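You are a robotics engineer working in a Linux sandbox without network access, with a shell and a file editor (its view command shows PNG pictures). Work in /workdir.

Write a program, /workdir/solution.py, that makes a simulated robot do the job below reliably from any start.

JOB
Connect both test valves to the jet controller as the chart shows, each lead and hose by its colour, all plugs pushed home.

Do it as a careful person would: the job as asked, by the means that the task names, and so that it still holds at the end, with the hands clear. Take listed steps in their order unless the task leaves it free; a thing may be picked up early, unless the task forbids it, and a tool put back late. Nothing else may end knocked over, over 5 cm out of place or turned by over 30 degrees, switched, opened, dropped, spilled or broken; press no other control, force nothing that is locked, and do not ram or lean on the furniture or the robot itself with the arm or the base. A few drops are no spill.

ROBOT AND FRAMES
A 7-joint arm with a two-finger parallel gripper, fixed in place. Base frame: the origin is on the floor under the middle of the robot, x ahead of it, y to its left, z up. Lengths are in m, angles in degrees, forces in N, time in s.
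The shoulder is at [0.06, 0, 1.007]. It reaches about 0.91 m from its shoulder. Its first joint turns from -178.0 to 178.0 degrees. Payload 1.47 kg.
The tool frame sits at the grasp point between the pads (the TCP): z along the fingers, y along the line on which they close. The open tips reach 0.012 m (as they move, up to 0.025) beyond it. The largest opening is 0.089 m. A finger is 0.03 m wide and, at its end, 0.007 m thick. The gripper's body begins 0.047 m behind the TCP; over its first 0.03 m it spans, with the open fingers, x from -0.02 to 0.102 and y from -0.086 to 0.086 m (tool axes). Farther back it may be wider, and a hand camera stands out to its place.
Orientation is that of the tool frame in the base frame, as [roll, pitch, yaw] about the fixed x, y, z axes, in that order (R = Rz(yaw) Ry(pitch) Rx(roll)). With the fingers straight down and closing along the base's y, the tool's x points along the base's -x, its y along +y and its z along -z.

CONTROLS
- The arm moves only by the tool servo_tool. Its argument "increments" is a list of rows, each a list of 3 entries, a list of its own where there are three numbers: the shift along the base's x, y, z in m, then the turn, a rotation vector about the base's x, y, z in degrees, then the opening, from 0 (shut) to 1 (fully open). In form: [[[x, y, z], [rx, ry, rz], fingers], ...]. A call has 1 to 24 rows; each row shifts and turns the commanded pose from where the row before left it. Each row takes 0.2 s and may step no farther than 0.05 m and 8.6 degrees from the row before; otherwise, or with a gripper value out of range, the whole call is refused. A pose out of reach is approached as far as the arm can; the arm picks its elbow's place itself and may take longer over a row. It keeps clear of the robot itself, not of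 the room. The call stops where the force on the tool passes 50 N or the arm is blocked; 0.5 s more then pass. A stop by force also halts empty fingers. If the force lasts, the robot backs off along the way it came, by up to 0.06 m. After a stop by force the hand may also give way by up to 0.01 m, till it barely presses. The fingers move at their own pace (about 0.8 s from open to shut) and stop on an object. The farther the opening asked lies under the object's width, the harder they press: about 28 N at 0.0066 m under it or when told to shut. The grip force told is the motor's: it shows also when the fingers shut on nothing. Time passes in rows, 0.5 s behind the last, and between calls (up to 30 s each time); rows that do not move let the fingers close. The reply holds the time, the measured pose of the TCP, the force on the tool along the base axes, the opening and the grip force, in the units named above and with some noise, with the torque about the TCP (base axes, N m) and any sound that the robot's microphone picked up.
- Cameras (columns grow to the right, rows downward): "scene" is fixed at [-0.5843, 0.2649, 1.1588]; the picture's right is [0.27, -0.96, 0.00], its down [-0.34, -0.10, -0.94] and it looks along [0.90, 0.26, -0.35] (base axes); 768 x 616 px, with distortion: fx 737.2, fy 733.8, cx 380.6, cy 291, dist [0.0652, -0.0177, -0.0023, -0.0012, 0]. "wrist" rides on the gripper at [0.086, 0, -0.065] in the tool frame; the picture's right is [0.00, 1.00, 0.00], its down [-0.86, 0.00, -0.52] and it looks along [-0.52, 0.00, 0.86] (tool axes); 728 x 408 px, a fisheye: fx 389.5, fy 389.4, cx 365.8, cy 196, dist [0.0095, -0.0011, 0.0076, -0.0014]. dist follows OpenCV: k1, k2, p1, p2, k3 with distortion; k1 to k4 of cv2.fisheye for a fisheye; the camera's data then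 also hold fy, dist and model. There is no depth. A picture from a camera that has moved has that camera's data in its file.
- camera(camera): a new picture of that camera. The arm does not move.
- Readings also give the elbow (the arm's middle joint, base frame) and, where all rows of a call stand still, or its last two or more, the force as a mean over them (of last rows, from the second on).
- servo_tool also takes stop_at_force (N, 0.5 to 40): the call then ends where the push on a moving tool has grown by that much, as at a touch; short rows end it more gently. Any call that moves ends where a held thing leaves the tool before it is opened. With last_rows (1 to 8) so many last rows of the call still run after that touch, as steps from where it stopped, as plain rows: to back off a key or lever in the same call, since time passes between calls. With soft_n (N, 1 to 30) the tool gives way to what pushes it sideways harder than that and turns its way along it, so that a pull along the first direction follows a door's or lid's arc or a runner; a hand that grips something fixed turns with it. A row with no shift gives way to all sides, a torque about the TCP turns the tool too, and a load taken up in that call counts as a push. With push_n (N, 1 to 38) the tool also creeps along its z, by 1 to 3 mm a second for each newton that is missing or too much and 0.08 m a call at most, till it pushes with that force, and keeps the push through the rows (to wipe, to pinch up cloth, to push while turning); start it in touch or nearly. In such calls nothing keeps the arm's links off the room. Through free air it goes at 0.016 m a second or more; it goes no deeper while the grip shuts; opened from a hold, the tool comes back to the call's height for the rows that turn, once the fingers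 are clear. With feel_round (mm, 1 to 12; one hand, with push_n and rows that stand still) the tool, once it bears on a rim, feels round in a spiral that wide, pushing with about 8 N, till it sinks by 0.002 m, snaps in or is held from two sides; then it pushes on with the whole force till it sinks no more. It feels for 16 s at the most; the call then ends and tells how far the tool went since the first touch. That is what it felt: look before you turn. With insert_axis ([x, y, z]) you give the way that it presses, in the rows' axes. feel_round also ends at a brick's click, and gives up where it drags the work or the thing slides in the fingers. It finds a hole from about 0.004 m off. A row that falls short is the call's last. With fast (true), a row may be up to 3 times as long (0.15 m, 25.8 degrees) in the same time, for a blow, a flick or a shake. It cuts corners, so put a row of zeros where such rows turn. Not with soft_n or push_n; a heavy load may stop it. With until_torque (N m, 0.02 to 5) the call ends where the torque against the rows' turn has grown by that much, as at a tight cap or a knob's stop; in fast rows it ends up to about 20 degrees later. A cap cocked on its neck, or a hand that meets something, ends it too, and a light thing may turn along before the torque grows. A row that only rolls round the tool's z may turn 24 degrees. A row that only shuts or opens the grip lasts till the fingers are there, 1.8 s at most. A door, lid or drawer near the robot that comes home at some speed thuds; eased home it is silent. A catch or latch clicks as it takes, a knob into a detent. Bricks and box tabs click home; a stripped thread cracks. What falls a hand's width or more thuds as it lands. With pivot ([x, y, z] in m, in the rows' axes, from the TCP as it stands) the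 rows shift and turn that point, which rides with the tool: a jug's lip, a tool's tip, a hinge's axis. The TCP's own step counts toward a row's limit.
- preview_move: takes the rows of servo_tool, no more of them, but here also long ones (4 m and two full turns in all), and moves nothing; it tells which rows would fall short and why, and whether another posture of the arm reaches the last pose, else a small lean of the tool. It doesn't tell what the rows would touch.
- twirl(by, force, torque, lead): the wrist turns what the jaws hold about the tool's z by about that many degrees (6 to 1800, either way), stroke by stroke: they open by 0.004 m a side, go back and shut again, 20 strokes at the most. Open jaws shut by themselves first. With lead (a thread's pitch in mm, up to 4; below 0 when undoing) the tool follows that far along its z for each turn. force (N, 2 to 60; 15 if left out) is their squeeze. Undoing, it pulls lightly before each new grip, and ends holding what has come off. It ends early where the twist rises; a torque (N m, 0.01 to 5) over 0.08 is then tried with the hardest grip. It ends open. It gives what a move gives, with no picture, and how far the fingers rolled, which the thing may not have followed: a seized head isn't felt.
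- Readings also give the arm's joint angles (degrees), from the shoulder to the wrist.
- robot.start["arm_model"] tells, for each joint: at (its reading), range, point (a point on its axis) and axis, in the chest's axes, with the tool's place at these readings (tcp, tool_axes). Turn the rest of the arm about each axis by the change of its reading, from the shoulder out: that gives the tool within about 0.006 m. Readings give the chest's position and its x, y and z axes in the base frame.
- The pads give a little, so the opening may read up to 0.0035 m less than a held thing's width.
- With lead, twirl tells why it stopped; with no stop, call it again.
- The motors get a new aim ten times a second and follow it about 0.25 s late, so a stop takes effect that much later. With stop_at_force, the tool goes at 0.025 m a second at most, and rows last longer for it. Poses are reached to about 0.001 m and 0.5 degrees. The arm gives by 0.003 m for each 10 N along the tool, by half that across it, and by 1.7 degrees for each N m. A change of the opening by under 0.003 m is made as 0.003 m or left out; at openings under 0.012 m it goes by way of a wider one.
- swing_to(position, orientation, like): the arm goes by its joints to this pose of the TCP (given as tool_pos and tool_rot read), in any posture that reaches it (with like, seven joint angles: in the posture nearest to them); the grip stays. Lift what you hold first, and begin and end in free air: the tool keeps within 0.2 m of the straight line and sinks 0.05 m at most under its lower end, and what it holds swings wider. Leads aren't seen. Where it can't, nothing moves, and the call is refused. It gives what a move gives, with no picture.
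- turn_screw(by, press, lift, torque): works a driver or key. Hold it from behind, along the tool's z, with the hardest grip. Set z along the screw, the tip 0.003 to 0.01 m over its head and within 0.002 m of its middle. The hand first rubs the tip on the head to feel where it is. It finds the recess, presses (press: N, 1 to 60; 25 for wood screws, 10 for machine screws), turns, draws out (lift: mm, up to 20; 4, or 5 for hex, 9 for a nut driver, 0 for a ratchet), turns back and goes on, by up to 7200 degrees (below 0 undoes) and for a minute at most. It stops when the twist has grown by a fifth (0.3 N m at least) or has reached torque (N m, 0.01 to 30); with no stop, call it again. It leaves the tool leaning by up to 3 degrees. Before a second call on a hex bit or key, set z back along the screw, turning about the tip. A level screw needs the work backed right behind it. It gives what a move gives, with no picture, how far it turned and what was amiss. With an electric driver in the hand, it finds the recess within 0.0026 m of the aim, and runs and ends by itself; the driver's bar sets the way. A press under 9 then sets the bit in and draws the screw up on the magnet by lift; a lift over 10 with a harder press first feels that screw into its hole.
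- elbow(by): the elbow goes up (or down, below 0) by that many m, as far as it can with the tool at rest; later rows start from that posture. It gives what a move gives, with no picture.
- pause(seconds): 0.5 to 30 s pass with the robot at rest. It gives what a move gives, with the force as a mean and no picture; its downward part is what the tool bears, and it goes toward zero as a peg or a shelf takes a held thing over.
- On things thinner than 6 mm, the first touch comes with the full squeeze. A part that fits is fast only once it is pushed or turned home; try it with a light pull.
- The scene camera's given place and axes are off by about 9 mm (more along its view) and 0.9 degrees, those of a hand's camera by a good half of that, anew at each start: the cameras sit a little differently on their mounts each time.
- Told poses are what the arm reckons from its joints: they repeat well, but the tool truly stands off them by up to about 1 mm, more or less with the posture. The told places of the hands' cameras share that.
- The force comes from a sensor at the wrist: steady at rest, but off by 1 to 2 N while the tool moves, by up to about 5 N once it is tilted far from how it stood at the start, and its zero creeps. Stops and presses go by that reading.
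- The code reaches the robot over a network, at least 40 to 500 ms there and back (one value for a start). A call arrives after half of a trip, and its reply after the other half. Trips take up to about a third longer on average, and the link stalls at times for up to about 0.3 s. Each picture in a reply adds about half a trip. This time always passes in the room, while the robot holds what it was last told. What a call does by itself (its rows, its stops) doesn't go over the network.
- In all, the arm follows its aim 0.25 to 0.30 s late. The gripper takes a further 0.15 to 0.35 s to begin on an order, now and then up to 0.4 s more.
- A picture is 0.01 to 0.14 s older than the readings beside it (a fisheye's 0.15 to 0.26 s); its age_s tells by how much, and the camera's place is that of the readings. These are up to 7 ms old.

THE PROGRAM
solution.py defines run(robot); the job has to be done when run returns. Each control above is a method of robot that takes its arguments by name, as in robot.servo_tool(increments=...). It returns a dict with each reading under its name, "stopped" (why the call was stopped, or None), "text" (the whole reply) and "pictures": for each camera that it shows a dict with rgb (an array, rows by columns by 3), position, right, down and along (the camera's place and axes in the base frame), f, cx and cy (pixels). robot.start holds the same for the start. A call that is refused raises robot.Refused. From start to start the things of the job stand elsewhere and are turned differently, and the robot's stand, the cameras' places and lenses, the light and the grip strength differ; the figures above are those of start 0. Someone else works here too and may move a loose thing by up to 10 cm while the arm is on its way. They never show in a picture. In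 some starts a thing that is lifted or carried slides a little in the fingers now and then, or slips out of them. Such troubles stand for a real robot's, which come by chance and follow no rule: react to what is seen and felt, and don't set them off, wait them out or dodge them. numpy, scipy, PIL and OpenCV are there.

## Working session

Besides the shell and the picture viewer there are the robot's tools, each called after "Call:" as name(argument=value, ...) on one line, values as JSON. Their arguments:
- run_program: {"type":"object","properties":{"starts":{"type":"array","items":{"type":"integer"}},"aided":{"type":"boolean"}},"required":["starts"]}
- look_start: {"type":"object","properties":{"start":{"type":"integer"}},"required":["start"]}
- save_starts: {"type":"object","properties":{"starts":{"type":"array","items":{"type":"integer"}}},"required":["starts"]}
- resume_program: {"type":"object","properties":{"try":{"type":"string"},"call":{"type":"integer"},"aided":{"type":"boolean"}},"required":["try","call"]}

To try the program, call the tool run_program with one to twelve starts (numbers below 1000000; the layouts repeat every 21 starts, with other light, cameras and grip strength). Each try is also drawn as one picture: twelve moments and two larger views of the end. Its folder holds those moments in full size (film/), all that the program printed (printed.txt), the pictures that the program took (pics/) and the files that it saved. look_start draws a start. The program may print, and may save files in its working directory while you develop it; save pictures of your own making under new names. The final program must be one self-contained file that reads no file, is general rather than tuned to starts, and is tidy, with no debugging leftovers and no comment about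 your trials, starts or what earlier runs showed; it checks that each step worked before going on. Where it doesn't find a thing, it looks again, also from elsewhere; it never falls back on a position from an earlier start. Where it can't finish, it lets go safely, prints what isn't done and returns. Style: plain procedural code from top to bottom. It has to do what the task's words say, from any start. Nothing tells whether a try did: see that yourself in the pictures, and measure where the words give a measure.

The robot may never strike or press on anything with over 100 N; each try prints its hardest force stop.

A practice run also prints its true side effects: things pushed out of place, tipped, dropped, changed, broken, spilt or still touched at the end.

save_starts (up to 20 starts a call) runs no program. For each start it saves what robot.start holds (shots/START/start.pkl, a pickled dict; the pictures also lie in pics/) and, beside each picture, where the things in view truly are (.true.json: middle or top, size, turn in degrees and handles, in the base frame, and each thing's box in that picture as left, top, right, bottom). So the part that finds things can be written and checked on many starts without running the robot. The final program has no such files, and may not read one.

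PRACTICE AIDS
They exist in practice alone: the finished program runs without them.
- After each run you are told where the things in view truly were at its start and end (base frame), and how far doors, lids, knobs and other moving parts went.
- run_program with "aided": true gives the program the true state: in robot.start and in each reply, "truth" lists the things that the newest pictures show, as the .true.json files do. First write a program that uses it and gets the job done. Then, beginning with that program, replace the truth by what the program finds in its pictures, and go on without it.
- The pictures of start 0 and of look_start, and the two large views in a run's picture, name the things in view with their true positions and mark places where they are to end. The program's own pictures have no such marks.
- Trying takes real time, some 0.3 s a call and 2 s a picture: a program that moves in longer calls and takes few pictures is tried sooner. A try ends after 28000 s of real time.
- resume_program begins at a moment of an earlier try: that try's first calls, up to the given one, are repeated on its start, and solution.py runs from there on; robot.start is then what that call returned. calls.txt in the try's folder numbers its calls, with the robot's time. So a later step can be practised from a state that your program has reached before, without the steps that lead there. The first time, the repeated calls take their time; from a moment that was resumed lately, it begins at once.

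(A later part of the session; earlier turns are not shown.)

```bash
cd /workdir; cat src/m_move.py src/n_pick.py
```

```text
# ---------------------------------------------------------------- moving and looking

def note(job, reply):
    """Keeps the readings of a reply."""
    job["reply"] = reply
    job["place"] = np.array(reply["tool_pos"])
    job["axes"] = Rotation.from_euler("xyz", reply["tool_rot"], degrees=True).as_matrix()
    job["width"] = reply["grip_width"]
    job["force"] = np.array(reply["ft_force"])
    job["sounds"] += str(reply.get("heard") or "")
    log("  ", *(reply.get(k) for k in ("t", "tool_pos", "tool_rot", "ft_force", "wrist_torque", "grip_width", "gripper_force", "joint angles")), (reply["stopped"] or "")[:90], {k: v for k, v in reply.items() if k not in KNOWN}) #DBG
    return reply


def servo(job, rows, **options):
    """Runs rows of (shift, turn) with the present grip; returns "stopped" or "short" if they ended early."""
    rows = [[list(map(float, shift)), list(map(float, spin)), job["grip"]] for shift, spin in rows]
    for first in range(0, len(rows), 24):
        reply = note(job, job["robot"].servo_tool(increments=rows[first:first + 24], **options))
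        if reply["stopped"]:
            return "stopped"
        if any(name.startswith("out of reach") for name in reply):
            return "short"
    return None


def still(count):
    return [(np.zeros(3), np.zeros(3))] * count


def move(job, place, angles=None, step=0.04, rest=0, **options):
    """Goes straight to a place and (heading, lean, roll); returns why it ended early, or None.

    Headings are not wrapped: they tell which way round the wrist turns.
    """
    start = np.array(job["angles"], float)
    end = start if angles is None else np.array(angles, float)
    slack = Rotation.from_matrix(job["axes"] @ hand_axes(*start).T).as_rotvec()
    swing = np.abs(end - start).sum() + np.degrees(np.linalg.norm(slack))
    count = int(np.ceil(max(np.linalg.norm(place - job["place"]) / step, swing / 8.0, 1)))
    rows, before = [], job["axes"]
    for part in np.arange(1, count + 1) / count:
        axes = Rotation.from_rotvec(slack * (1 - part)).as_matrix() @ hand_axes(*(start + (end - start) * part))
        rows.append(((place - job["place"]) / count, Rotation.from_matrix(axes @ before.T).as_rotvec(degrees=True)))
        before = axes
    ended = servo(job, rows + still(rest), **options)
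    if ended:
        passed = start + np.outer(np.linspace(0, 1, 2 * count + 1), end - start)
        end = max(passed, key=lambda one: np.sum(hand_axes(*one) * job["axes"]))
    job["angles"] = end
    return ended


def travel(job, place, angles, rest=0):
    """Goes through free air, by way of a reachable pose halfway where the straight way falls short."""
    ended = move(job, place, angles, rest=rest)
    for _ in range(3):
        if ended == "short":
            halfway = (job["place"] + place) / 2
            halfway[2] = max(job["place"][2], place[2])
            move(job, halfway, tilt_to_reach(halfway, (job["angles"] + angles) / 2))
            ended = move(job, place, angles, rest=rest)
    if ended:
        raise Trouble("the arm did not get where it was sent")


def settle(job, place, angles=None, within=0.0008):
    """Goes to a place nearby and corrects what the arm falls short by."""
    for _ in range(3):
        move(job, place, angles, step=0.02)
        if np.linalg.norm(job["place"] - place) < within:
            return
    if np.linalg.norm(job["place"] - place) > 0.004:
        raise Trouble("the hand did not get where it was sent")


def feel_to(job, place, angles=None, force=4.0):
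    """Moves slowly and stops at a lasting touch; tells whether it got there."""
    zero = job["force"]
    for _ in range(6):
        start = job["place"]
        if not move(job, place, angles, step=0.02, stop_at_force=force):
            return True
        if np.linalg.norm(job["place"] - start) < 0.003 or np.linalg.norm(job["force"] - zero) > force:
            break
    return False


def set_opening(job, width):
    job["grip"] = float(np.clip(width / FULL_OPENING, 0, 1))
    servo(job, still(2))


def rise_clear(job):
    """Draws the hand straight back until the fingertips are above the equipment."""
    for _ in range(3):
        missing = row_frame(job)[0][2] + CLEAR_HEIGHT - job["place"][2]
        if missing > 0.01:
            move(job, job["place"] + job["axes"][:, 2] / job["axes"][2, 2] * missing, step=0.025)


def square_elbow(job):
    """Brings the elbow back into the upright plane through the wrist, with the hand high in the air."""
    joints = job["reply"]["joint angles"]
    if abs(joints[2]) > 20:
        around = bearing(job["place"])
        like = [around, 0.0, 0.0, 100.0, 0.0, 85.0, around + 180 - job["angles"][0]]
        try:
            note(job, job["robot"].swing_to(position=job["reply"]["tool_pos"], orientation=job["reply"]["tool_rot"],
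                                            like=list(map(float, like))))
        except job["robot"].Refused as refusal:
            print(f"The elbow stays as it is: {refusal}")
        log("SWING", joints, job["reply"]["joint angles"]) #DBG


def look(job):
    """A new view from the hand camera."""
    reply = job["robot"].camera(camera="wrist")
    view = make_view(reply["pictures"]["wrist"])
    view["hand"] = (job["place"], job["axes"], job["width"])
    job["truth"] = reply.get("truth") #DBG
    PICS.append(dict(reply["pictures"]["wrist"], truth=reply.get("truth"), tool=(job["place"], job["axes"]), mount=job["mount"], tag=job.get("tag"), width=job["width"], filled=list(job["filled"]))); log("PIC", len(PICS) - 1, job.get("tag")) #DBG
    return mounted(view, job["mount"])


def look_at(job, target, heading, lean, distance, roll=0.0):
    """Aims the camera at a target and takes a view, tilting the hand further where it has to."""
    for more in TILTS:
        angles = np.add((heading, lean, roll), (0, *more))
        place = target - hand_axes(*angles) @ (CAMERA_PLACE + CAMERA_ALONG * distance)
        if reachable(place, angles, 0.006):
            break
    else:
        raise Trouble("a place to look from is out of reach")
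    while "row" in job and (clearance(job, place, hand_axes(*angles), FULL_OPENING) < 0.015
                            or place[2] < row_frame(job)[0][2] + 0.09):
        place = place + 0.005 * UP
    travel(job, place, angles, rest=2)
    return look(job)


def find_sockets(job):
    """Finds the row of sockets from above, then measures it and the camera's mount from close by."""
    for x, y in ((0.26, 0.40), (0.18, 0.45), (0.36, 0.42), (0.26, 0.30), (0.08, 0.42)):
        travel(job, np.array([x, y, 1.13]), (90 if x > 0.2 else 110, 0, 0), rest=2)
        found = find_row(look(job), 0.785)
        if found is None:
            continue
        middle, heading = found
        along = np.cross(level(heading), UP)
        views = [look_at(job, middle + along * at, heading + swing, lean, distance)
                 for at, swing, lean, distance in SURVEY]
        fitted = adjust(views, {"heading": heading, "origins": np.tile(middle, (3, 1))})
        move(job, job["place"] + 0.06 * UP)
        if fitted is not None:
            job["row"], job["mount"] = fitted
            return
    raise Trouble("the sockets were not found")


def begin(robot):
    """The record that all steps share: the robot, its last readings and what is known so far."""
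    job = {"robot": robot, "grip": 1.0, "mount": np.zeros(6), "sounds": "",
           "filled": [], "pushed": set(), "uppermost": None}
    note(job, robot.start)
    joints = robot.start["joint angles"]
    heading = np.degrees(np.arctan2(-job["axes"][1, 0], -job["axes"][0, 0]))
    unwrapped = joints[0] + joints[2] - joints[6] + 180
    job["angles"] = np.array([unwrapped + wrap(heading - unwrapped), 0, 0])
    return job


# ---------------------------------------------------------------- picking up a plug

def overview(job, at=0.0):
    """A view of the bench from high above a place along the row."""
    origin, frame = row_frame(job)
    rise_clear(job)
    place = origin + frame @ (at, -0.19, 0.36) if at == 0 else origin + frame @ (at, -0.10, 0.29)
    job["grip"] = 1.0
    job["tag"] = "over" #DBG
    travel(job, place, tilt_to_reach(place, (max(job["row"]["heading"], bearing(place) + 22), -6, 0)), rest=2)
    view = look(job)
    if at == 0:
        job["overview"] = with_maps(job, view, CABLE_GAIN)
    square_elbow(job)
    return with_maps(job, view)


def on_bench(job, pose):
    origin, frame = row_frame(job)
    along, inward, _ = (plug_middle(pose) - origin) @ frame
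    return abs(along) < BENCH_HALF and inward > -BENCH_DEPTH - 0.02


def close_view(job, target, heading, roll=0.0):
    job["tag"] = "close" #DBG
    return look_at(job, target, wrist_heading(target, heading), -12, 0.21, roll)


def measure_plug(job, colour, pose):
    """Measures a lying plug from close by, in two views; returns its pose, or None."""
    views = []
    for roll in (-14, 14):
        views.append(with_maps(job, close_view(job, plug_middle(pose), pose[3], roll)))
        found = find_plugs(job, views[-1], colour, plug_middle(pose), (0.04, 0.04))
        if found:
            pose = found[0][1]
        elif roll > 0:
            return None
    score, pose = refine_plug(views, colour, pose, True)
    log("measured", colour, round(score, 2), np.round(pose, 4).tolist(), truth_error(job, colour, pose)) #DBG
    # Neither end of the body can lie under the bench top.
    middle, lying = plug_middle(pose), row_frame(job)[0][2] + PLUG_RADIUS
    steepest = np.degrees(np.arcsin(np.clip((middle[2] - lying - 0.001) / (PLUG_BODY / 2), 0, 1)))
    pose[4] = np.clip(pose[4], -steepest, steepest)
    middle[2] = middle[2] if steepest > 0 else lying
    pose[:3] = middle + plug_axis(pose) * PLUG_BODY / 2
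    return pose if score > 0.55 else None


def plan_grasp(job, pose):
    """The hand's place, angles and opening for gripping at a pose on the bench, or None where there is no room."""
    floor = row_frame(job)[0][2]
    heading = wrist_heading(pose[:3], pose[3])
    tilts = sorted(itertools.product((0, 6, 12, 18, 24, -6), range(-18, 19, 3)),
                   key=lambda tilt: abs(tilt[0]) + 1.5 * abs(tilt[1]))
    for room, (lean, roll) in itertools.product((0.004, 0.001), tilts):
        angles = np.array([heading, lean + np.clip(pose[4], -15, 15), roll])
        axes = hand_axes(*angles)
        opening = GRIP_OPENING if abs(roll) < 10 else TIGHT_OPENING
        point = pose[:3] + plug_axis(pose) * 0.0002 * abs(lean)
        tips = np.concatenate([block_points(block) for block in hand_blocks(opening)[[0, 5]]])
        to_floor = ((point + tips @ axes.T)[:, 2].min() - floor) / -axes[2, 2]
        place = point + axes[:, 2] * min(to_floor, 0.008 - finger_tip(opening))
        if (to_floor + finger_tip(opening) > 0.002
                and all(reachable(place - axes[:, 2] * up, angles) for up in (0, HOVER))
                and all(clearance(job, place - axes[:, 2] * up, axes, opening) > room
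                        for up in (0, 0.01, 0.02, 0.035, 0.05))):
            return place, angles, opening
    return None


def reach_down(job, place, angles, opening):
    """Brings the open fingers down to a place on the bench, or as far as they get without pressing."""
    axes = hand_axes(*angles)
    down = axes[:, 2]
    job["grip"] = opening / FULL_OPENING
    travel(job, place - down * HOVER, angles)
    near = place - down * 0.018
    roomy = all(clearance(job, near - down * up, axes, opening) > 0.008 for up in (0, 0.02, 0.04, 0.06))
    if roomy or feel_to(job, near):
        settle(job, near, angles, 0.0015 if opening > TIGHT_OPENING else 0.0007)
        move(job, place + down * 0.002, step=0.004, stop_at_force=3.0)


def shut(job):
    """Shuts the fingers and waits till they are at rest."""
    set_opening(job, 0.0)
    for _ in range(3):
        if job["reply"]["gripper_force"] > 12:
            break
        servo(job, still(2))


def pick_up(job, pose):
    """Takes a lying plug; returns where it sits in the hand (x, z, rise), or None."""
    grip = np.concatenate([pose[:3] - plug_axis(pose) * GRIP_BACK, pose[3:]])
    plan = plan_grasp(job, grip)
    log("plan", plan) #DBG
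    if plan is None:
        return None
    reach_down(job, *plan)
    for _ in range(2):
        down = job["axes"][:, 2]
        depth = finger_tip(2 * PLUG_RADIUS) - (grip[:3] - job["place"]) @ down
        log("grasp", np.round(plan[1]), "depth", round(depth * 1000, 1)) #DBG
        if depth < 0.0005:
            break
        shut(job)
        if abs(job["width"] - 2 * PLUG_RADIUS) < 0.0013:
            job["least_width"] = 2 * PLUG_RADIUS - 0.0015
            front = (pose[:3] - job["place"]) @ job["axes"]
            return np.array([front[0], front[2], np.degrees(np.arcsin(-plug_axis(pose) @ down))])
        # A cable beside the plug stays out of the grip where the fingertips pass over it.
        too_wide = job["width"] > 2 * PLUG_RADIUS
        set_opening(job, plan[2] + 0.003)
        if not too_wide or depth < 0.003:
            break
        settle(job, job["place"] - down * (depth - 0.002))
    rise_clear(job)
    return None


def take_plug(job, colour):
    """Finds a loose plug of a colour and takes it.

    Returns where it sits in the hand, or None, and the plugs that were found but could not be taken.
    """
    origin, frame = row_frame(job)
    tried, stuck = [], []
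    for at in (0.0, -0.27, 0.25):
        found = find_plugs(job, overview(job, at), colour, origin - 0.06 * frame[:, 1], (BENCH_HALF, 0.21))
        log("FOUND", colour, [(round(float(s), 2), np.round((p[:3] - origin) @ frame, 3).tolist(), round(p[3])) for s, p in found[:4]]) #DBG
        found = [(score, pose) for score, pose in found if score > 0.45 and on_bench(job, pose)][:3]
        # Sure finds come first, and of those the plug that needs the least turn.
        found.sort(key=lambda one: wrist_heading(one[1][:3], one[1][3]) + 3000 * max(0.62 - one[0], 0))
        for score, rough in found:
            if any(np.linalg.norm(plug_middle(rough) - other) < 0.015 for other in tried) or (stuck and score < 0.6):
                continue
            tried.append(plug_middle(rough))
            try:
                pose = measure_plug(job, colour, rough)
                held = None if pose is None else pick_up(job, pose)
            except Trouble as trouble:
                print(f"A {colour} plug was not taken: {trouble}")
                log("TROUBLE", trouble) #DBG
                pose, held = rough, None
                rise_clear(job)
            if held is not None:
                log("held", np.round(held, 4)) #DBG
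                return held, stuck
            if pose is not None:
                stuck.append(pose)
        if stuck:
            break
    return None, stuck
```

```bash
cd /workdir; cat src/o_carry.py src/p_plugin.py main.py
```

```text
# ---------------------------------------------------------------- carrying a plug

def held_front(held):
    return np.array([held[0], 0.0, held[1]])


def socket_pose(job, name, held):
    """The hand's place and angles with the held plug home in a socket."""
    socket, inward = socket_places(job["row"])[name], level(job["row"]["heading"])
    for roll in sorted(range(-39, 40, 3), key=abs):
        angles = np.array([job["row"]["heading"], -held[2], roll])
        axes = hand_axes(*angles)
        place = socket - axes @ held_front(held)
        if reachable(place, angles) and reachable(place - inward * 0.03 - axes[:, 2] * 0.09, angles):
            return place, angles
    raise Trouble(f"{name} is out of reach")


def approach_pose(job, name, held):
    """The hand's place and angles above the spot from which a socket is approached."""
    home, angles = socket_pose(job, name, held)
    return home - level(job["row"]["heading"]) * (PLUG_PIN + 0.03) - hand_axes(*angles)[:, 2] * 0.075, angles


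def check_grip(job):
    if job["width"] < job["least_width"]:
        raise Trouble("it slipped out of the fingers")


def tow(job, place, angles=None, stage=0.08):
    """Carries what the hand holds in short stages, slowly where its cable pulls; tells whether it got there."""
    start, first = job["place"], np.array(job["angles"], float)
    last = first if angles is None else np.array(angles, float)
    count = int(np.ceil(max(np.linalg.norm(place - start) / stage, np.abs(last - first).max() / 45, 1)))
    for index in range(1, count + 1):
        goal, turned = start + (place - start) * index / count, first + (last - first) * index / count
        if index < count and not reachable(goal, turned):
            turned = tilt_to_reach(goal, turned)
        pull = np.linalg.norm(job["force"])
        ended = move(job, goal, turned) if pull < 2.5 else None if feel_to(job, goal, turned, 6.0) else "stopped"
        check_grip(job)
        if ended == "stopped" or np.linalg.norm(job["force"]) > max(12.0, pull):
            log("SNAG", np.round(job["force"], 1)) #DBG
            return False
    if ended:
        move(job, place, last)
    return np.linalg.norm(job["place"] - place) < 0.02


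def lift(job):
    """Lifts what the hand holds above the equipment."""
    missing = row_frame(job)[0][2] + CLEAR_HEIGHT - job["place"][2]
    if not tow(job, job["place"] + job["axes"][:, 2] / job["axes"][2, 2] * missing):
        raise Trouble("the cable is caught")


def barest_spot(job, colour, along):
    """Where on the bench, at a place along the row, a plug is best laid: on bare top, and in easy reach."""
    origin, frame = row_frame(job)
    others = [other for other in CHART if other != colour]

    def cost(spot):
        patch = bench_grid(job, spot, (0.035, 0.022), 0.002).reshape(1, -1, 3)
        in_reach = all(reachable(spot + up * UP - 0.02 * frame[:, 1], (job["row"]["heading"] + 90, 0, 0))
                       for up in (0.025, HOVER))
        return crowding(job["overview"], others, patch)[0] + abs((spot - origin) @ frame[:, 1] + 0.125) + 2 * (not in_reach)

    nearest = -0.04 if abs(along) > 0.31 else -0.09
    return min((origin + frame @ (along, inward, 0) for inward in np.arange(-0.17, nearest + 1e-6, 0.01)), key=cost)


def draw_out(job, colour):
    """Pulls the held cable lengthwise from under the cables that are plugged in; tells whether it came."""
    origin, frame = row_frame(job)
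    along, inward, _ = (job["place"] - origin) @ frame
    side = 1.0 if level(job["angles"][0]) @ frame[:, 0] > 0 else -1.0
    loops_end = max(side * SOCKETS[name][1] for name in job["filled"])
    for far in np.arange(min(loops_end + CABLE_LENGTHS[colour], 0.5), side * along + 0.03, -0.02):
        place = origin + frame @ (side * far, np.clip(inward, -0.19, -0.08), CLEAR_HEIGHT)
        for lean in (0, 10, 20):
            angles = (wrist_heading(place, job["row"]["heading"] - side * 90), lean, 0)
            if reachable(place, angles, 0.02):
                return tow(job, place, angles)
    return True


def lay_on_top(job, colour, name, held):
    """Lifts the held cable till it hangs free, and lays it down over the others, toward a socket."""
    length = CABLE_LENGTHS[colour]
    for nearer, swing in itertools.product(np.arange(0, 0.2, 0.03), range(0, 91, 15)):
        spot = barest_spot(job, colour, SOCKETS[name][1] - length + 0.075 + nearer)
        angles = np.array([job["row"]["heading"] + swing, 45, 0])
        top = spot + level(angles[0]) * 0.045 + (length + 0.05) * UP
        if reachable(top, angles, 0.02):
            break
    else:
        raise Trouble("there is no room to lift the cable")
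    log("LAY", np.round((spot - row_frame(job)[0]) @ row_frame(job)[1], 3), angles) #DBG
    if not tow(job, top, angles, stage=0.07):
        raise Trouble("the cable is caught")
    # The hanging plug stops swinging where it slowly meets the bench.
    move(job, top - 0.065 * UP, step=0.0028)
    check_grip(job)
    job["robot"].camera(camera="scene") #DBG
    if not tow(job, *approach_pose(job, name, held), stage=0.15):
        raise Trouble("the cable is caught")


def carry(job, name, held):
    """Takes the held plug to the front of a socket, turning it so that its cable swings round in front."""
    origin, frame = row_frame(job)
    above, angles = approach_pose(job, name, held)
    stops = []
    if job["angles"][0] > angles[0] + 210:
        goal = (above - origin) @ frame[:, 0]
        beside = np.clip((job["place"] - origin) @ frame[:, 0], goal + 0.03, goal + 0.15)
        for along, inward, swing in ((beside, -0.20, 180), (goal, -0.17, 70)):
            place = origin + frame @ (along, inward, CLEAR_HEIGHT)
            stops.append((place, tilt_to_reach(place, (angles[0] + swing, 0, 0))))
    if stops or np.linalg.norm(above - job["place"]) > 0.01:
        stops.append((above, angles))
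    stops.append((socket_pose(job, name, held)[0] - frame[:, 1] * (PLUG_PIN + 0.012), angles))
    if not all(tow(job, place, angles) for place, angles in stops):
        raise Trouble("the cable is caught")


def put_down(job):
    """Lays whatever the hand holds on the bench in front of the equipment, and lets go."""
    if job["grip"] == 0 and job["width"] > 0.002:
        origin, frame = row_frame(job)
        along, inward, height = (job["place"] - origin) @ frame
        spot = origin + frame @ (along, np.clip(inward, -0.18, -0.10), min(height, CLEAR_HEIGHT))
        if height < 0.10:
            feel_to(job, spot, force=8.0)
        else:
            move(job, spot)
        low = job["place"] * (1, 1, 0) + (origin[2] + 0.026) * UP
        feel_to(job, low, (job["angles"][0], np.clip(job["angles"][1], -10, 20), job["angles"][2]), force=3.0)
    set_opening(job, GRIP_OPENING)
    rise_clear(job)


# ---------------------------------------------------------------- freeing a plug that can't be taken where it lies

def plan_pinch(job, view, colour, middle, half, end, near):
    """The best pose and grasp for pinching a cable near a point, facing the cable's end, or None."""
    points, headings, crowded = find_cable(job, view, colour, middle, half)
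    tried = []
    for index in np.argsort(np.linalg.norm(points - near, axis=1) + 0.3 * crowded):
        point, heading = points[index], headings[index]
        if np.linalg.norm(point - end) > 0.06 and all(np.linalg.norm(point - other) > 0.008 for other in tried):
            tried.append(point)
            pose = np.array([*point, heading if level(heading) @ (end - point) > 0 else heading + 180, 0.0])
            plan = plan_grasp(job, pose)
            if plan is not None:
                return pose, plan
            if len(tried) == 25:
                break
    return None


def free_plug(job, colour, stuck):
    """Pinches a cable behind a plug that is hemmed in or hidden, and lays that end on the open bench."""
    origin, frame = row_frame(job)
    plugged = [name for name in CHART[colour] if name in job["filled"]]
    view = with_maps(job, overview(job), CABLE_GAIN)
    patch = origin - (BENCH_DEPTH / 2 + 0.002) * frame[:, 1], (BENCH_HALF - 0.05, BENCH_DEPTH / 2 - 0.008)
    if stuck:
        end = stuck[0][:3]
    else:
        points = find_cable(job, view, colour, *patch)[0]
        if not len(points):
            raise Trouble("the cable was not found")
        anchor = socket_places(job["row"])[(plugged or CHART[colour])[-1]]
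        end = points[np.argmax(np.linalg.norm(points - anchor, axis=1))]
        end = end + unit(end - anchor) * 0.05
    choice = plan_pinch(job, view, colour, *patch, end, end)
    if choice is not None:
        point = choice[0][:3]
        view = with_maps(job, close_view(job, point, choice[0][3]), CABLE_GAIN)
        choice = plan_pinch(job, view, colour, point, (0.03, 0.03), end, point)
    log("PINCH", colour, choice) #DBG
    if choice is None:
        raise Trouble("there is no room to take the cable")
    pose, plan = choice
    reach_down(job, *plan)
    shut(job)
    job["least_width"] = 0.002
    check_grip(job)
    lift(job)
    # A cable with one end plugged in is led along the row; any other keeps its direction.
    along, heading = np.clip((end - origin) @ frame[:, 0], -0.3, 0.3), pose[3]
    if plugged:
        along, heading = max(SOCKETS[plugged[0]][1] - CABLE_LENGTHS[colour] + 0.11, -0.35), job["row"]["heading"] + 90
    spot = barest_spot(job, colour, along) - level(heading) * min(np.linalg.norm(end - pose[:3]), 0.15)
    for ahead, height in ((0.06, CLEAR_HEIGHT), (0.0, 0.05)):
        place = spot + level(heading) * ahead + height * UP
        angles = tilt_to_reach(place, (wrist_heading(place, heading), 0, 0))
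        if clearance(job, place, hand_axes(*angles), GRIP_OPENING) < 0.01 or not tow(job, place, angles):
            break
    put_down(job)


# ---------------------------------------------------------------- plugging in

def check_hold(job, colour, held):
    """Where the plug sits in the hand now, by a look at its metal band."""
    job["tag"] = "hand" #DBG
    across_sight = np.array([0.6, 0.8, 0.0])
    axis = job["axes"] @ (-np.cos(np.radians(held[2])), 0, -np.sin(np.radians(held[2])))
    shift = band_shift(look(job), colour, job["place"] + job["axes"] @ held_front(held), axis,
                       job["axes"] @ held_front(across_sight), 0.009)
    log("in hand", shift and round(shift * 1000 - 1, 1), np.round(held * (1000, 1000, 1), 1), truth_held(job)) #DBG
    if shift is None or abs(shift - BAND_OFFSET) < 0.002:
        return held
    if abs(shift - BAND_OFFSET) > 0.005:
        raise Trouble("the plug slid in the fingers")
    return held + across_sight * (shift - BAND_OFFSET)


def pin_depth(job, name, held):
    """How deep the held plug's pin is in a socket, by the hand's pose."""
    front = job["place"] + job["axes"] @ held_front(held)
    return PLUG_PIN + (front - socket_places(job["row"])[name]) @ level(job["row"]["heading"])


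def press(job, force, rows, **options):
    """Pushes toward the sockets with a force."""
    servo(job, still(rows), push_n=force, insert_axis=list(map(float, level(job["row"]["heading"]))), **options)


def enter(job, name, held):
    """Feels the pin into the socket, deep enough for the plug to stay; returns how deep it is."""
    inward = level(job["row"]["heading"])
    home, angles = socket_pose(job, name, held)
    for off in (0.0, 0.004, -0.004):
        settle(job, home - inward * (PLUG_PIN + 0.004) + off * UP, angles)
        move(job, home - inward * 0.005 + off * UP, step=0.004, stop_at_force=6.0)
        log("touch", round(pin_depth(job, name, held) * 1000, 1)) #DBG
        if pin_depth(job, name, held) < 0.0025:
            press(job, 9.0, 3, feel_round=6.0)
            log("felt", round(pin_depth(job, name, held) * 1000, 1)) #DBG
        for force in (13.0, 19.0):
            if 0.002 < pin_depth(job, name, held) < 0.0075:
                press(job, force, 5, soft_n=2.0)
                log("pressed", round(pin_depth(job, name, held) * 1000, 1)) #DBG
        check_grip(job)
        if pin_depth(job, name, held) > 0.006:
            return pin_depth(job, name, held)
        move(job, job["place"] - inward * (pin_depth(job, name, held) + 0.008), angles, step=0.01)
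    raise Trouble(f"the plug did not go into {name}")


def push_home(job, name, gap):
    """Shuts the fingers behind the body of a plug that stands out by a gap, and pushes it home."""
    inward = level(job["row"]["heading"])
    home, angles = socket_pose(job, name, (-SHOULDER_BACK, 0.0, 0.0))
    for _ in range(3):
        settle(job, home - inward * gap, angles, 0.0015)
        shut(job)
        if job["width"] < 0.011:
            break
        set_opening(job, GRIP_OPENING)
        gap += 0.004
    if 0.003 < job["width"] < 0.011:
        for _ in range(2):
            if "snap" not in job["sounds"]:
                press(job, 38.0, 8, soft_n=2.0)
        for _ in range(4):
            if "snap" not in job["sounds"] and -job["force"] @ inward < 43:
                servo(job, [(inward * 0.002, np.zeros(3))] + still(1))
        beyond = (job["place"] - home) @ inward
        log("HOME", name, job["sounds"], round(beyond * 1000, 1), np.round(job["force"])) #DBG
        if "snap" in job["sounds"] or (0.003 < beyond < 0.007 and -job["force"] @ inward > 35):
            job["pushed"].add(name)
        servo(job, [(-inward * 0.003, np.zeros(3))] * 4, soft_n=2.0)
    set_opening(job, GRIP_OPENING)


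def plug_in(job, colour, name, held):
    """Takes the held plug from the bench to a socket and pushes it home."""
    lift(job)
    if not any(end in job["filled"] for end in CHART[colour]):
        if job["filled"] and not draw_out(job, colour):
            raise Trouble("the cable is caught")
        lay_on_top(job, colour, name, held)
    carry(job, name, held)
    held = check_hold(job, colour, held)
    job["sounds"] = ""
    job["filled"].append(name)
    depth = enter(job, name, held)
    set_opening(job, GRIP_OPENING)
    if "snap" in job["sounds"]:
        job["pushed"].add(name)
    else:
        push_home(job, name, max(PLUG_PIN - depth, 0.0))
    rise_clear(job)


def connect(job, colour):
    """Tries once to plug in a loose end of a cable, or to bring that end where it can be taken."""
    left, right = CHART[colour]
    name = left if right in job["filled"] else right
    log("CONNECT", colour, name) #DBG
    try:
        held, stuck = take_plug(job, colour)
        if held is None:
            free_plug(job, colour, stuck)
        else:
            plug_in(job, colour, name, held)
    except Trouble as trouble:
        print(f"{colour} to {name}: {trouble}")
        log("TROUBLE", trouble); job["robot"].camera(camera="scene") #DBG
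        put_down(job)
    if name in job["filled"] and name not in job["pushed"]:
        inspect(job, [name])


# ---------------------------------------------------------------- checking the result

def plug_gap(job, view, name):
    """How far the plug in a socket stands out from home; None where no plug of its colour is seen there."""
    colour = next(colour for colour, names in CHART.items() if name in names)
    socket, inward = socket_places(job["row"])[name], level(job["row"]["heading"])
    seen = plug_seen(view, colour, socket, inward)
    shift = band_shift(view, colour, socket - inward * 0.005, inward, inward, 0.008)
    log("gap", name, seen, shift and round(5 - shift * 1000, 1)) #DBG
    if not seen:
        return None
    return 0.0 if shift is None else 0.005 - shift


def push_again(job, name, gap):
    """Comes down behind a plug that stands out of its socket and pushes it home."""
    home, angles = socket_pose(job, name, (-SHOULDER_BACK - gap, 0.0, 0.0))
    rise_clear(job)
    job["grip"], job["sounds"] = GRIP_OPENING / FULL_OPENING, ""
    travel(job, home - hand_axes(*angles)[:, 2] * HOVER, angles)
    if feel_to(job, home):
        push_home(job, name, gap)
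    rise_clear(job)


def inspect(job, names):
    """Looks at neighbouring sockets, pushes home the plugs that stand out, and notes which are empty."""
    heading = job["row"]["heading"]
    target = np.mean([socket_places(job["row"])[name] for name in names], axis=0) - level(heading) * 0.015
    doubtful, seen = [name for name in names if name in job["filled"]], set()
    job["tag"] = "inspect" #DBG
    for swing, lean in ((0, 0), (25, -10), (10, 15)):
        if not doubtful:
            break
        rise_clear(job)
        job["grip"] = 1.0
        view = look_at(job, target, max(heading, bearing(target) + 10) + swing, lean, 0.21)
        for name, gap in [(name, plug_gap(job, view, name)) for name in doubtful]:
            if gap is None:
                continue
            seen.add(name)
            if gap > 0.0023 or name not in job["pushed"]:
                job["pushed"].discard(name)
                push_again(job, name, max(gap, 0.003))
            if name in job["pushed"]:
                doubtful.remove(name)
    for name in doubtful:
        job["pushed"].discard(name)
        if name not in seen:
            job["filled"].remove(name)


# ---------------------------------------------------------------- the job

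def run(robot):
    job = begin(robot)
    row = sorted(SOCKETS, key=lambda name: -SOCKETS[name][1])
    try:
        job["tag"] = "survey" #DBG
        find_sockets(job)
        for _ in range(3):
            for colour, names in CHART.items():
                for _ in range(6):
                    if not all(name in job["filled"] for name in names):
                        connect(job, colour)
            for pair in zip(row[::2], row[1::2]):
                inspect(job, pair)
            if len(job["pushed"]) == len(SOCKETS):
                break
            if job["reply"]["t"] > 800: break #DBG
        overview(job)
    except (Trouble, robot.Refused) as trouble:
        print(f"Giving up: {trouble}")
        if "row" in job:
            put_down(job)
    finally: #DBG
        save(job) #DBG
    missing = [name for name in SOCKETS if name not in job["pushed"]]
    print("Not done: no plug is home in " + ", ".join(missing) if missing else "All eight plugs are home.")
```

```bash
cd /workdir; cat src/b_cam.py src/d_room.py src/d_sarm.py src/e_plug.py src/a_zdbg.py src/a_zdbh.py; cat ev.sh lg.py pv.py build.sh
```

```text
# ---------------------------------------------------------------- the hand camera

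def make_view(picture):
    """A picture with its told pose and its colours balanced on the bench top."""
    rgb = picture["rgb"].astype(np.float32)
    flat = rgb[::4, ::4].reshape(-1, 3)
    bright = flat.sum(1)
    low, high = np.percentile(bright, [60, 90])
    white = np.median(flat[(bright >= low) & (bright <= high)], axis=0)
    u, _, vt = np.linalg.svd(np.column_stack([picture["right"], picture["down"], picture["along"]]))
    return {"image": rgb / np.maximum(white, 1.0), "told_axes": u @ vt,
            "told_place": np.asarray(picture["position"], float),
            "focal": np.array([picture["f"], picture["fy"]]),
            "centre": np.array([picture["cx"], picture["cy"]]), "dist": np.asarray(picture["dist"])}


def mounted(view, mount):
    """The view with its pose corrected by the mount's error (shift, rotation vector)."""
    return dict(view, place=view["told_place"] + view["told_axes"] @ mount[:3],
                axes=view["told_axes"] @ Rotation.from_rotvec(mount[3:]).as_matrix())


def lens_factor(view, angle):
    k, a2 = view["dist"], angle * angle
    return 1 + a2 * (k[0] + a2 * (k[1] + a2 * (k[2] + a2 * k[3])))


def project(view, points):
    q = (np.asarray(points) - view["place"]) @ view["axes"]
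    off = np.hypot(q[..., 0], q[..., 1]) + 1e-12
    angle = np.arctan2(off, q[..., 2])
    return q[..., :2] * (angle * lens_factor(view, angle) / off)[..., None] * view["focal"] + view["centre"]


def rays(view, pixels):
    xy = (np.asarray(pixels, float) - view["centre"]) / view["focal"]
    off = np.linalg.norm(xy, axis=-1, keepdims=True) + 1e-12
    angle = off
    for _ in range(5):
        angle = off / lens_factor(view, angle)
    return np.concatenate([xy / off * np.sin(angle), np.cos(angle)], -1) @ view["axes"].T


def on_plane(view, pixels, point, normal):
    d = rays(view, pixels)
    return view["place"] + d * ((point - view["place"]) @ normal / (d @ normal))[..., None]


def sample(view, points):
    """The colours at a 2-D array of points; NaN outside the picture."""
    uv = project(view, points).astype(np.float32)
    return cv2.remap(view["image"], uv[..., 0], uv[..., 1], cv2.INTER_LINEAR,
                     borderMode=cv2.BORDER_CONSTANT, borderValue=(np.nan,) * 3)


# ---------------------------------------------------------------- the shapes of the hand and the equipment

def finger_tip(width):
    """How far the fingertips reach beyond the TCP at this opening."""
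    return np.sqrt(0.055 ** 2 - (width / 2 - 0.009) ** 2) - 0.0304


def hand_blocks(width):
    """The hand as blocks in the tool frame: fingers, their joints, knuckles, body, camera and motor."""
    tip, half = finger_tip(width), width / 2
    swing = np.arcsin((half - 0.009) / 0.055) + np.radians(29)
    side = [((-0.015, 0.015), (half, half + 0.007), (tip - 0.022, tip)),
            ((-0.016, 0.016), (half, half + 0.015), (tip - 0.050, tip - 0.022)),
            ((-0.016, 0.016), (half, half + 0.034), (tip - 0.072, tip - 0.050)),
            ((-0.012, 0.012), (0.02, 0.035 + 0.054 * np.sin(swing)), (-0.10, 0.054 * np.cos(swing) - 0.091)),
            ((-0.022, 0.022), (0.0, 0.050), (-0.12, -0.047))]
    mirrored = [(x, (-y[1], -y[0]), z) for x, y, z in side]
    return np.array(side + mirrored + [((0.02, 0.102), (-0.025, 0.025), (-0.12, -0.047)),
                                       ((-0.06, 0.0), (-0.02, 0.02), (-0.13, -0.08))])


def block_points(block, count=2):
    """A grid of points through a block; with a count of two, its corners."""
    return np.array(list(itertools.product(*(np.linspace(low, high, count) for low, high in block))))


def row_frame(job):
    """The bench point under the middle of the sockets, and the axes along the row, inward and up."""
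    inward = level(job["row"]["heading"])
    return job["row"]["origins"].mean(0) - SOCKET_HEIGHT * UP, np.column_stack([np.cross(inward, UP), inward, UP])


def equipment_blocks(job):
    """The devices, and the plugs that stick in them, as blocks in the row's frame."""
    origin, axes = row_frame(job)
    blocks = []
    for (at, shapes), middle in zip(DEVICES, job["row"]["origins"]):
        shift = (middle - origin) @ axes * (1, 1, 0) + (at, 0, 0)
        blocks += [np.array(shape) + shift[:, None] for shape in shapes]
    for name in job["filled"]:
        place = (socket_places(job["row"])[name] - origin) @ axes
        blocks.append(place[:, None] + np.array([(-0.008, 0.008), (-0.042, 0.0), (-0.008, 0.008)]))
    return np.array(blocks)


def clearance(job, place, axes, width):
    """The least distance between the hand at this pose and the equipment."""
    origin, frame = row_frame(job)
    points = np.concatenate([block_points(block, 5) for block in hand_blocks(width)])
    points = ((place + points @ axes.T - origin) @ frame)[:, None]
    blocks = equipment_blocks(job)
    outside = np.maximum(blocks[..., 0] - points, points - blocks[..., 1])
    return (np.linalg.norm(np.maximum(outside, 0), axis=2) + np.minimum(outside.max(2), 0)).min()


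def hidden_mask(job, view):
    """The pixels that show the hand or the equipment."""
    origin, frame = row_frame(job)
    shapes = [origin + block_points(block, 4) @ frame.T for block in equipment_blocks(job)]
    place, axes, width = view["hand"]
    shapes += [place + block_points(block, 4) @ axes.T for block in hand_blocks(width)[[0, 1, 2, 5, 6, 7]]]
    mask = np.zeros(view["image"].shape[:2], np.uint8)
    for points in shapes:
        points = points[(points - view["place"]) @ view["axes"][:, 2] > 0.01]
        if len(points):
            cv2.fillConvexPoly(mask, cv2.convexHull(project(view, points).round().astype(np.int32)), 1)
    return cv2.dilate(mask, np.ones((5, 5), np.uint8)) > 0


# ---------------------------------------------------------------- what the arm can reach

def bearing(place):
    """The heading from the shoulder to a place."""
    return np.degrees(np.arctan2(*(place - SHOULDER)[1::-1]))


def wrist_heading(place, heading):
    """The heading, plus or minus full turns, that lies within the wrist's range at this place."""
    middle = bearing(place) + 168
    return middle + wrap(heading - middle)


def arm_fits(place, angles, swivel, spare):
    """Tells whether the arm, its elbow swivelled to the right, takes a pose within its ranges and clear of the mast."""
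    axes = hand_axes(*angles)
    down, outward = axes[:, 2], level(bearing(place))
    for _ in range(6):
        wrist = place - down * WRIST_LENGTH - outward * WRIST_OFFSET
        span, line = np.linalg.norm(wrist - SHOULDER), unit(wrist - SHOULDER)
        hinge = turn(line, swivel) @ level(bearing(wrist) + 90)
        opening = np.arccos(np.clip((UPPER_ARM ** 2 + span ** 2 - FOREARM ** 2) / (2 * UPPER_ARM * span), -1, 1))
        elbow = SHOULDER + turn(hinge, -np.degrees(opening)) @ line * UPPER_ARM
        forearm = turn(hinge, FOREARM_BEND) @ unit(wrist - elbow)
        outward = unit(forearm - down * (forearm @ down))
        outward *= np.sign(outward @ np.cross(down, hinge) + 1e-9)
    last_joint = bearing(wrist) + 180 - angles[0]
    last_joint += wrap(np.degrees(np.arctan2(-outward @ axes[:, 1], outward @ axes[:, 0])) - last_joint)
    to_mast = np.linalg.norm(np.linspace(elbow, wrist, 12)[:, :2] - MAST, axis=1)
    return (0.30 < span < 0.632 - spare and abs(last_joint) < 171
            and to_mast[0] > 0.125 + spare / 2 and to_mast.min() > 0.115 + 0.001 * swivel + spare / 2)


def reachable(place, angles, spare=0.0):
    return any(arm_fits(place, angles, swivel, spare) for swivel in ((0, 10, 20) if bearing(place) > 95 else (0,)))


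def tilt_to_reach(place, angles):
    """The angles nearest to the given ones with which the arm reaches a place with room to spare."""
    for more in TILTS:
        if reachable(place, np.add(angles, (0, *more)), 0.012):
            return np.add(angles, (0, *more))
    raise Trouble("a place is out of reach")


# ---------------------------------------------------------------- finding plugs and cables

def ramp(value, zero, one):
    return np.clip((value - zero) / (one - zero), 0, 1)


def with_maps(job, view, gain=1.0):
    """The view with maps of how much each pixel looks like each cable's colour; NaN where it is hidden."""
    image = cv2.GaussianBlur(view["image"], (0, 0), 0.7)
    red, green, blue = np.moveaxis(np.log(image + 0.05), -1, 0)
    bright = image.max(2)
    size = int(0.035 * view["focal"][0] / (view["place"][2] - row_frame(job)[0][2]))
    ground = cv2.morphologyEx(image.min(2), cv2.MORPH_CLOSE, np.ones((size, size), np.uint8))
    yellowish = ramp(red - green, -0.3, -0.1) * ramp(red - green, 0.42, 0.26)
    maps = {"yellow": ramp(gain * (green - blue), 0.35, 0.8) * yellowish,
            "green": ramp(gain * (green - np.maximum(red, blue)), 0.10, 0.35),
            "blue": ramp(gain * (blue - green), 0.20, 0.40) * ramp(bright, 0.2, 0.4)}
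    maps["black"] = ramp(bright / (ground + 0.01), 0.66, 0.42) * ramp(sum(maps.values()), 0.8, 0.2) * ramp(ground, 0.4, 0.55)
    hidden = hidden_mask(job, view)
    return dict(view, maps={colour: np.where(hidden, np.nan, value).astype(np.float32) for colour, value in maps.items()})


def read_map(view, colour, points):
    """A colour's map at a 2-D array of points; NaN where the view does not show them."""
    uv = project(view, points).astype(np.float32)
    return cv2.remap(view["maps"][colour], uv[..., 0], uv[..., 1], cv2.INTER_LINEAR,
                     borderMode=cv2.BORDER_CONSTANT, borderValue=np.nan)


def plug_pattern():
    """Test points on and around a plug: along, across, toward the camera, weight, whether black."""
    parts = [(1.0, False, np.arange(-29, -8, 2.5), 7.0, (-60, -30, 0, 30, 60)),        # body
             (-0.8, False, np.arange(-29, 0, 2.5), 8.3, (-90, 90)),                    # beside it
             (-0.35, False, (-6.3, -5, -3.7), 7.0, (-40, 0, 40)),                      # metal band
             (0.1, False, (-1.2,), 7.0, (-40, 0, 40)),                                 # front rim
             (-0.25, False, (2.0, 4.5), 5.5, (-90, 90)),                               # beside the pin
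             (0.4, True, (-32, -34, -36.5), 3.2, (-40, 0, 40)),                        # boot
             (-0.3, False, (-32.5, -36), 6.5, (-90, 90)),                              # beside the boot
             (0.2, False, (-40, -43), 2.2, (0,))]                                      # cable
    return np.array([(s / 1000, radius / 1000 * np.sin(angle), radius / 1000 * np.cos(angle),
                      weight / len(along) / len(around), black)
                     for weight, black, along, radius, around in parts for s in along for angle in np.radians(around)])


PATTERN = plug_pattern()


def plug_axis(pose):
    """The way a plug points; its pose is x, y, z, heading and rise (degrees)."""
    heading, rise = np.radians(pose[..., 3]), np.radians(pose[..., 4])
    return np.stack([np.cos(heading) * np.cos(rise), np.sin(heading) * np.cos(rise), np.sin(rise)], -1)


def plug_scores(views, colour, poses):
    """How well a plug of this colour at each of the poses explains the views: 1 at best."""
    axis, total = plug_axis(poses), 0.0
    for view in views:
        across = unit(np.cross(axis, view["place"] - poses[:, :3]))
        points = poses[:, None, :3] + PATTERN[:, :3] @ np.stack([axis, across, np.cross(across, axis)], 1)
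        seen = np.where(PATTERN[:, 4] > 0, read_map(view, "black", points), read_map(view, colour, points))
        total += np.nan_to_num(seen, nan=0.25) @ PATTERN[:, 3]
    return total / len(views) / np.maximum(PATTERN[:, 3], 0).sum()


def refine_plug(views, colour, pose, free):
    """Climbs to the best pose nearby; with free, the plug need not lie flat. Returns (score, pose)."""
    ways = np.array(list(itertools.product(*([(0, -1, 1)] * 3 + [(0, -1, 1) if free else (0,)] * 2))))
    for step in (0.003, 0.0015, 0.0007, 0.0003):
        for _ in range(12):
            poses = pose + step * np.column_stack([
                np.outer(ways[:, 0], level(pose[3])) + np.outer(ways[:, 1], level(pose[3] + 90)) + np.outer(ways[:, 3], UP),
                ways[:, 2] * 2500, ways[:, 4] * 2500])
            poses[:, :3] += (plug_axis(poses) - plug_axis(pose)) * PLUG_BODY / 2
            scores = plug_scores(views, colour, poses)
            if scores.max() <= scores[0] + 1e-4:
                break
            pose = poses[np.argmax(scores)]
    return scores.max(), pose


def bench_grid(job, middle, half, step):
    """A level grid of points at a lying plug's height, square to the row."""
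    origin, frame = row_frame(job)
    along, inward = (np.arange(-size, size + 1e-9, step) for size in half)
    grid = middle + along[:, None, None] * frame[:, 0] + inward[None, :, None] * frame[:, 1]
    grid[..., 2] = origin[2] + PLUG_RADIUS
    return grid


def find_plugs(job, view, colour, middle, half):
    """The loose plugs of a colour in a patch of the bench: a list of (score, pose), the best first."""
    step = 0.0015
    grid = bench_grid(job, middle, half, step)
    thick = cv2.GaussianBlur(np.nan_to_num(read_map(view, colour, grid)), (0, 0), 0.005 / step)
    peaks = np.argwhere((thick > 0.45) & (thick == ndimage.maximum_filter(thick, 9)))
    found = []
    for row, column in sorted(peaks, key=lambda peak: -thick[tuple(peak)])[:10]:
        poses = np.array([(*(grid[row, column] + level(heading) * ahead), heading, 0.0)
                          for heading in range(0, 360, 12) for ahead in np.arange(0.009, 0.028, 0.003)])
        found.append(refine_plug([view], colour, poses[np.argmax(plug_scores([view], colour, poses))], False))
    kept = []
    for score, pose in sorted(found, key=lambda one: -one[0]):
        if score > 0.3 and all(np.linalg.norm(plug_middle(pose) - plug_middle(other)) > 0.012 for _, other in kept):
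            kept.append((score, pose))
    return kept


def plug_middle(pose):
    return pose[:3] - plug_axis(pose) * PLUG_BODY / 2


def band_shift(view, colour, front, axis, way, reach):
    """How far along a way a plug sits from where it is thought to be, by its metal band; None if none is seen."""
    across = unit(np.cross(axis, view["place"] - front))
    angles = np.radians(np.arange(-36, 37, 6))[:, None]
    arc = front + PLUG_RADIUS * (np.sin(angles) * across + np.cos(angles) * np.cross(across, axis))
    shifts = np.arange(-reach, reach, 0.0002)

    def tone(at):
        return np.nan_to_num(np.log(sample(view, arc + at * axis + shifts[:, None, None] * way) + 0.05)) @ TONES[colour]

    def unlike(*places):
        tones = np.array([tone(at) for at in places])
        change = ramp(tones - body, 0.05, 0.6) if colour == "black" else ramp(tones / np.maximum(body, 0.3), 0.9, 0.2)
        return change.mean((0, 2))

    body = np.median([tone(at) for at in (-0.011, -0.014, -0.017)], axis=0)
    strength = unlike(-0.0067, -0.005, -0.0033) - 0.8 * unlike(-0.0085, -0.010, -0.013) - 0.4 * unlike(-0.0015)
    best = (strength > strength.max() - 0.05) & (np.abs(shifts - shifts[np.argmax(strength)]) < 0.002)
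    DBG.append(strength.max()) #DBG
    return shifts[best].mean() if strength.max() > 0.15 else None


def plug_seen(view, colour, front, axis):
    """Tells whether a plug of a colour sticks in a socket, home or not, by its body and its boot."""
    across = unit(np.cross(axis, view["place"] - front))

    def strip(first, last, half):
        along, side = np.linspace(first, last, 7)[:, None, None], np.linspace(-half, half, 7)[:, None]
        return np.nan_to_num(sample(view, front + along * axis + side * across), nan=1.0)

    body, boot = strip(-0.026, -0.021, 0.004), strip(-0.040, -0.035, 0.002)
    dark = np.median(boot.max(2).min(1)) < 0.4
    DBG.append((np.median(np.log(body + 0.05) @ TONES[colour]), np.median(boot.max(2).min(1)))) #DBG
    return dark if colour == "black" else np.median(np.log(body + 0.05) @ TONES[colour]) > 0.45


def crowding(view, colours, points):
    """The part of each row of points that cables cover or the view does not show."""
    return np.minimum(sum(np.nan_to_num(read_map(view, colour, points), nan=1.0) for colour in colours), 1).mean(1)


def find_cable(job, view, colour, middle, half):
    """Where a cable runs straight in a patch of the bench: its points, their headings and the crowding beside them."""
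    grid = bench_grid(job, middle, half, 0.002) - 0.003 * UP
    points = grid[read_map(view, colour, grid) > 0.6][:20000]
    if not len(points):
        return points, np.zeros(0), np.zeros(0)
    ways, steps = np.arange(0, 180, 6), np.linspace(-0.015, 0.015, 7)
    lines = np.array([np.nan_to_num(read_map(view, colour, points[:, None] + np.outer(steps, level(way)))).mean(1)
                      for way in ways])
    votes = np.maximum(lines - lines.max(0) + 0.1, 0).T @ np.exp(2j * np.radians(ways))
    headings = np.degrees(np.angle(votes)) / 2
    along = np.column_stack([np.cos(np.radians(headings)), np.sin(np.radians(headings)), 0 * headings])
    beside = [points + along * step + np.cross(UP, along) * side
              for step in steps for side in (-0.014, -0.010, -0.006, 0.006, 0.010, 0.014)]
    straight = lines.max(0) > 0.7
    return points[straight], headings[straight], crowding(view, CHART, np.stack(beside, 1))[straight]
import pickle #DBG
DBG, PICS = [], [] #DBG
KNOWN = {'stopped', 'text', 't', 'tool_pos', 'tool_rot', 'ft_force', 'wrist_torque', 'grip_width', 'gripper_force', 'joint angles', 'elbow', "joints allow a turn about the tool's z of", 'chest position', 'chest axes', 'truth', 'pictures', 'arm_model'} #DBG
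def log(*a): print(*a, file=open("log.txt", "a")) #DBG
def true_poses(job, colour): #DBG
    T = job.get("truth") or []; out = []; cab = [t for t in T if colour in t["name"] and "plug" not in t["name"]] #DBG
    for t in T: #DBG
        if "plug" in t["name"] and colour in t["name"]: out.append(t) #DBG
    return out #DBG
def truth_error(job, colour, pose): #DBG
    T = true_poses(job, colour) #DBG
    if not T: return None #DBG
    c = pose[:3] - plug_axis(pose) * 0.012; t = min(T, key=lambda t: np.linalg.norm(c - t["centre"])); d = c - t["centre"] #DBG
    return "err(al,ac,z)", np.round(np.array([d @ level(pose[3]), d @ level(pose[3] + 90), d[2]]) * 1000, 1).tolist(), "yaw", round(float(wrap(2 * (pose[3] - t["yaw"] + 90)) / 2), 1), "tilt", t["tilt"], round(float(pose[4]), 1) #DBG
def truth_held(job): #DBG
    T = [t for t in job.get("truth") or [] if "plug" in t["name"]] #DBG
    if not T: return None #DBG
    t = min(T, key=lambda t: np.linalg.norm(job["place"] - t["centre"])) #DBG
    return np.round(((t["centre"] - job["place"]) @ job["axes"] - (0.012, 0, 0)) * 1000, 1).tolist(), t["tilt"] #DBG
def save(job): #DBG
    for p in PICS: #DBG
        if isinstance(p["rgb"], np.ndarray): p["rgb"] = cv2.imencode(".jpg", p["rgb"], [1, 98])[1].tobytes() #DBG
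    pickle.dump((PICS, {k: v for k, v in job.items() if k != "robot"}), open("pics.pkl", "wb")) #DBG
#!/bin/bash
# events of a run with the time
awk '/^  /{t=$1; next} /^PIC/{p=$2; next} {print t" p"p" "$0}' runs/$1/log.txt | sed 's/np.float64//g; s/array//g; s/  */ /g' | cut -c1-${2:-190}
import sys,re
L=open(sys.argv[1]+'/log.txt').read().split('\n'); a,b=float(sys.argv[2]),float(sys.argv[3]); t=0; prev=None
for l in L:
    m=re.match(r'\s+([\d.]+) \[(.*?)\] \[(.*?)\] \[(.*?)\] \[(.*?)\] (\S+) (\S+) \[(.*?)\] ?(.*)',l)
    if m:
        t=float(m[1]); 
        p=[float(x)*1000 for x in m[2].split(',')]; j=m[8].split(', ')
        ex=re.sub(r"'mean force': \[.*?\],? ?|'stops so far': '.*?',? ?|'stopped in row.*?[\"'][,}]",'',m[9]).replace('{}','').replace('stopped in row','STOP')[:150]
        l=f"{t:.0f} {p[0]:.1f} {p[1]:.1f} {p[2]:.1f} r {m[3].replace(',','')} F {m[4].replace(',','')} T {m[5].replace(',','')} w{float(m[6])*1000:.1f} g{m[7]} j7 {j[6]} {ex}"
        if prev and max(abs(x-y) for x,y in zip(p,prev[0]))<.25 and abs(float(m[6])-prev[1])<.0003 and not ex.strip() and len(sys.argv)<5: continue
        prev=(p,float(m[6]))
    if a<=t<=b: print(l)
import numpy as np,sys,pickle,cv2
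from mont import mont
P,job=pickle.load(open(sys.argv[1]+'/pics.pkl','rb')); ims=[]
K=[]
for k in sys.argv[4:]: K+=[k] if k.lstrip('-').isdigit() else [str(i) for i,p in enumerate(P) if p['tag']==k]
for k in K:
    a=P[int(k)]['rgb']; a=cv2.imdecode(np.frombuffer(a,np.uint8),1) if isinstance(a,bytes) else a; a=a[...,::-1].copy(); a=cv2.convertScaleAbs(a,alpha=1.4); cv2.putText(a,k+' '+str(P[int(k)]['tag']),(5,20),0,.7,(0,0,255),2); ims.append(a)
mont(ims,'v/a.png',int(sys.argv[2]),float(sys.argv[3]))
#!/bin/bash
# build.sh main.py [final]
cd /workdir; cat src/[a-y]_*.py $1 > solution.py
if [ "$2" = final ]; then sed -i '/#DBG$/d' solution.py; fi
python3 -m py_compile solution.py
```

```bash
cd /workdir; ls runs; ls runs/016_start3 runs/016_start3/film; python3 lg.py runs/016_start3 215 232 | cut -c1-230
```

```text
002_start20
003_start0
004_start0
004_start1
004_start10
004_start2
004_start3
004_start4
004_start5
004_start6
004_start7
004_start8
004_start9
005_start0
005_start6
005_start9
006_start0
007_start0
008_start0
009_start0
010_start0
011_start0
012_start0
013_start0
014_start0
014_start3
014_start6
014_start7
015_start7
016_start12
016_start3
016_start7
016_start8
runs/016_start3:
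calls.txt
film
film.png
log.txt
pics
pics.pkl
printed.txt
solution.py

runs/016_start3/film:
00_0s.png
01_47s.png
02_94s.png
03_133s.png
04_200s.png
05_285s.png
06_409s.png
07_518s.png
08_639s.png
09_747s.png
10_884s.png
11_1073s.png
216 250.2 394.1 1101.9 r 179.8 -6.0 -90.3 F 0.1 0.2 0.2 T -0.03 0.04 -0.01 w88.8 g0.0 j7 155.7  
PIC 23 over
220 107.0 533.6 862.4 r -179.8 -11.9 -20.8 F -0.5 0.0 0.3 T 0.01 -0.07 0.0 w88.8 g0.1 j7 121.7  
PIC 24 close
PINCH black (array([1.11800548e-01, 5.32612207e-01, 7.45692467e-01, 1.62000000e+02,
       0.00000000e+00]), (array([0.11180055, 0.53261221, 0.76625609]), array([162.,   0.,   0.]), 0.022))
222 112.0 533.0 881.6 r 179.9 -0.1 -18.0 F -0.3 0.2 0.2 T -0.02 -0.05 0.0 w22.0 g0.1 j7 107.0  
224 112.4 532.3 783.1 r 179.8 -0.1 -17.9 F -0.4 -0.2 0.2 T 0.03 -0.05 -0.02 w22.0 g0.1 j7 109.8  
225 112.1 532.0 777.7 r 179.9 -0.1 -18.0 F 0.1 0.5 0.3 T -0.06 0.02 -0.01 w22.0 g0.0 j7 110.0 STOP 3: the force on the tool changed by as much as was asked; the commanded pos {
227 112.1 532.0 777.7 r 179.9 -0.1 -18.0 F 0.1 0.5 0.3 T -0.06 0.01 -0.01 w0.0 g22.1 j7 110.0  
TROUBLE it slipped out of the fingers
229 111.8 532.8 777.9 r 179.9 -0.1 -18.0 F -0.3 0.0 0.8 T 0.01 -0.02 -0.01 w22.0 g0.0 j7 110.1  
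230 111.9 533.2 891.7 r -179.9 -0.1 -18.0 F 0.3 0.3 -0.1 T -0.04 0.05 -0.01 w22.0 g0.0 j7 106.9  
CONNECT black TRIG 2
```

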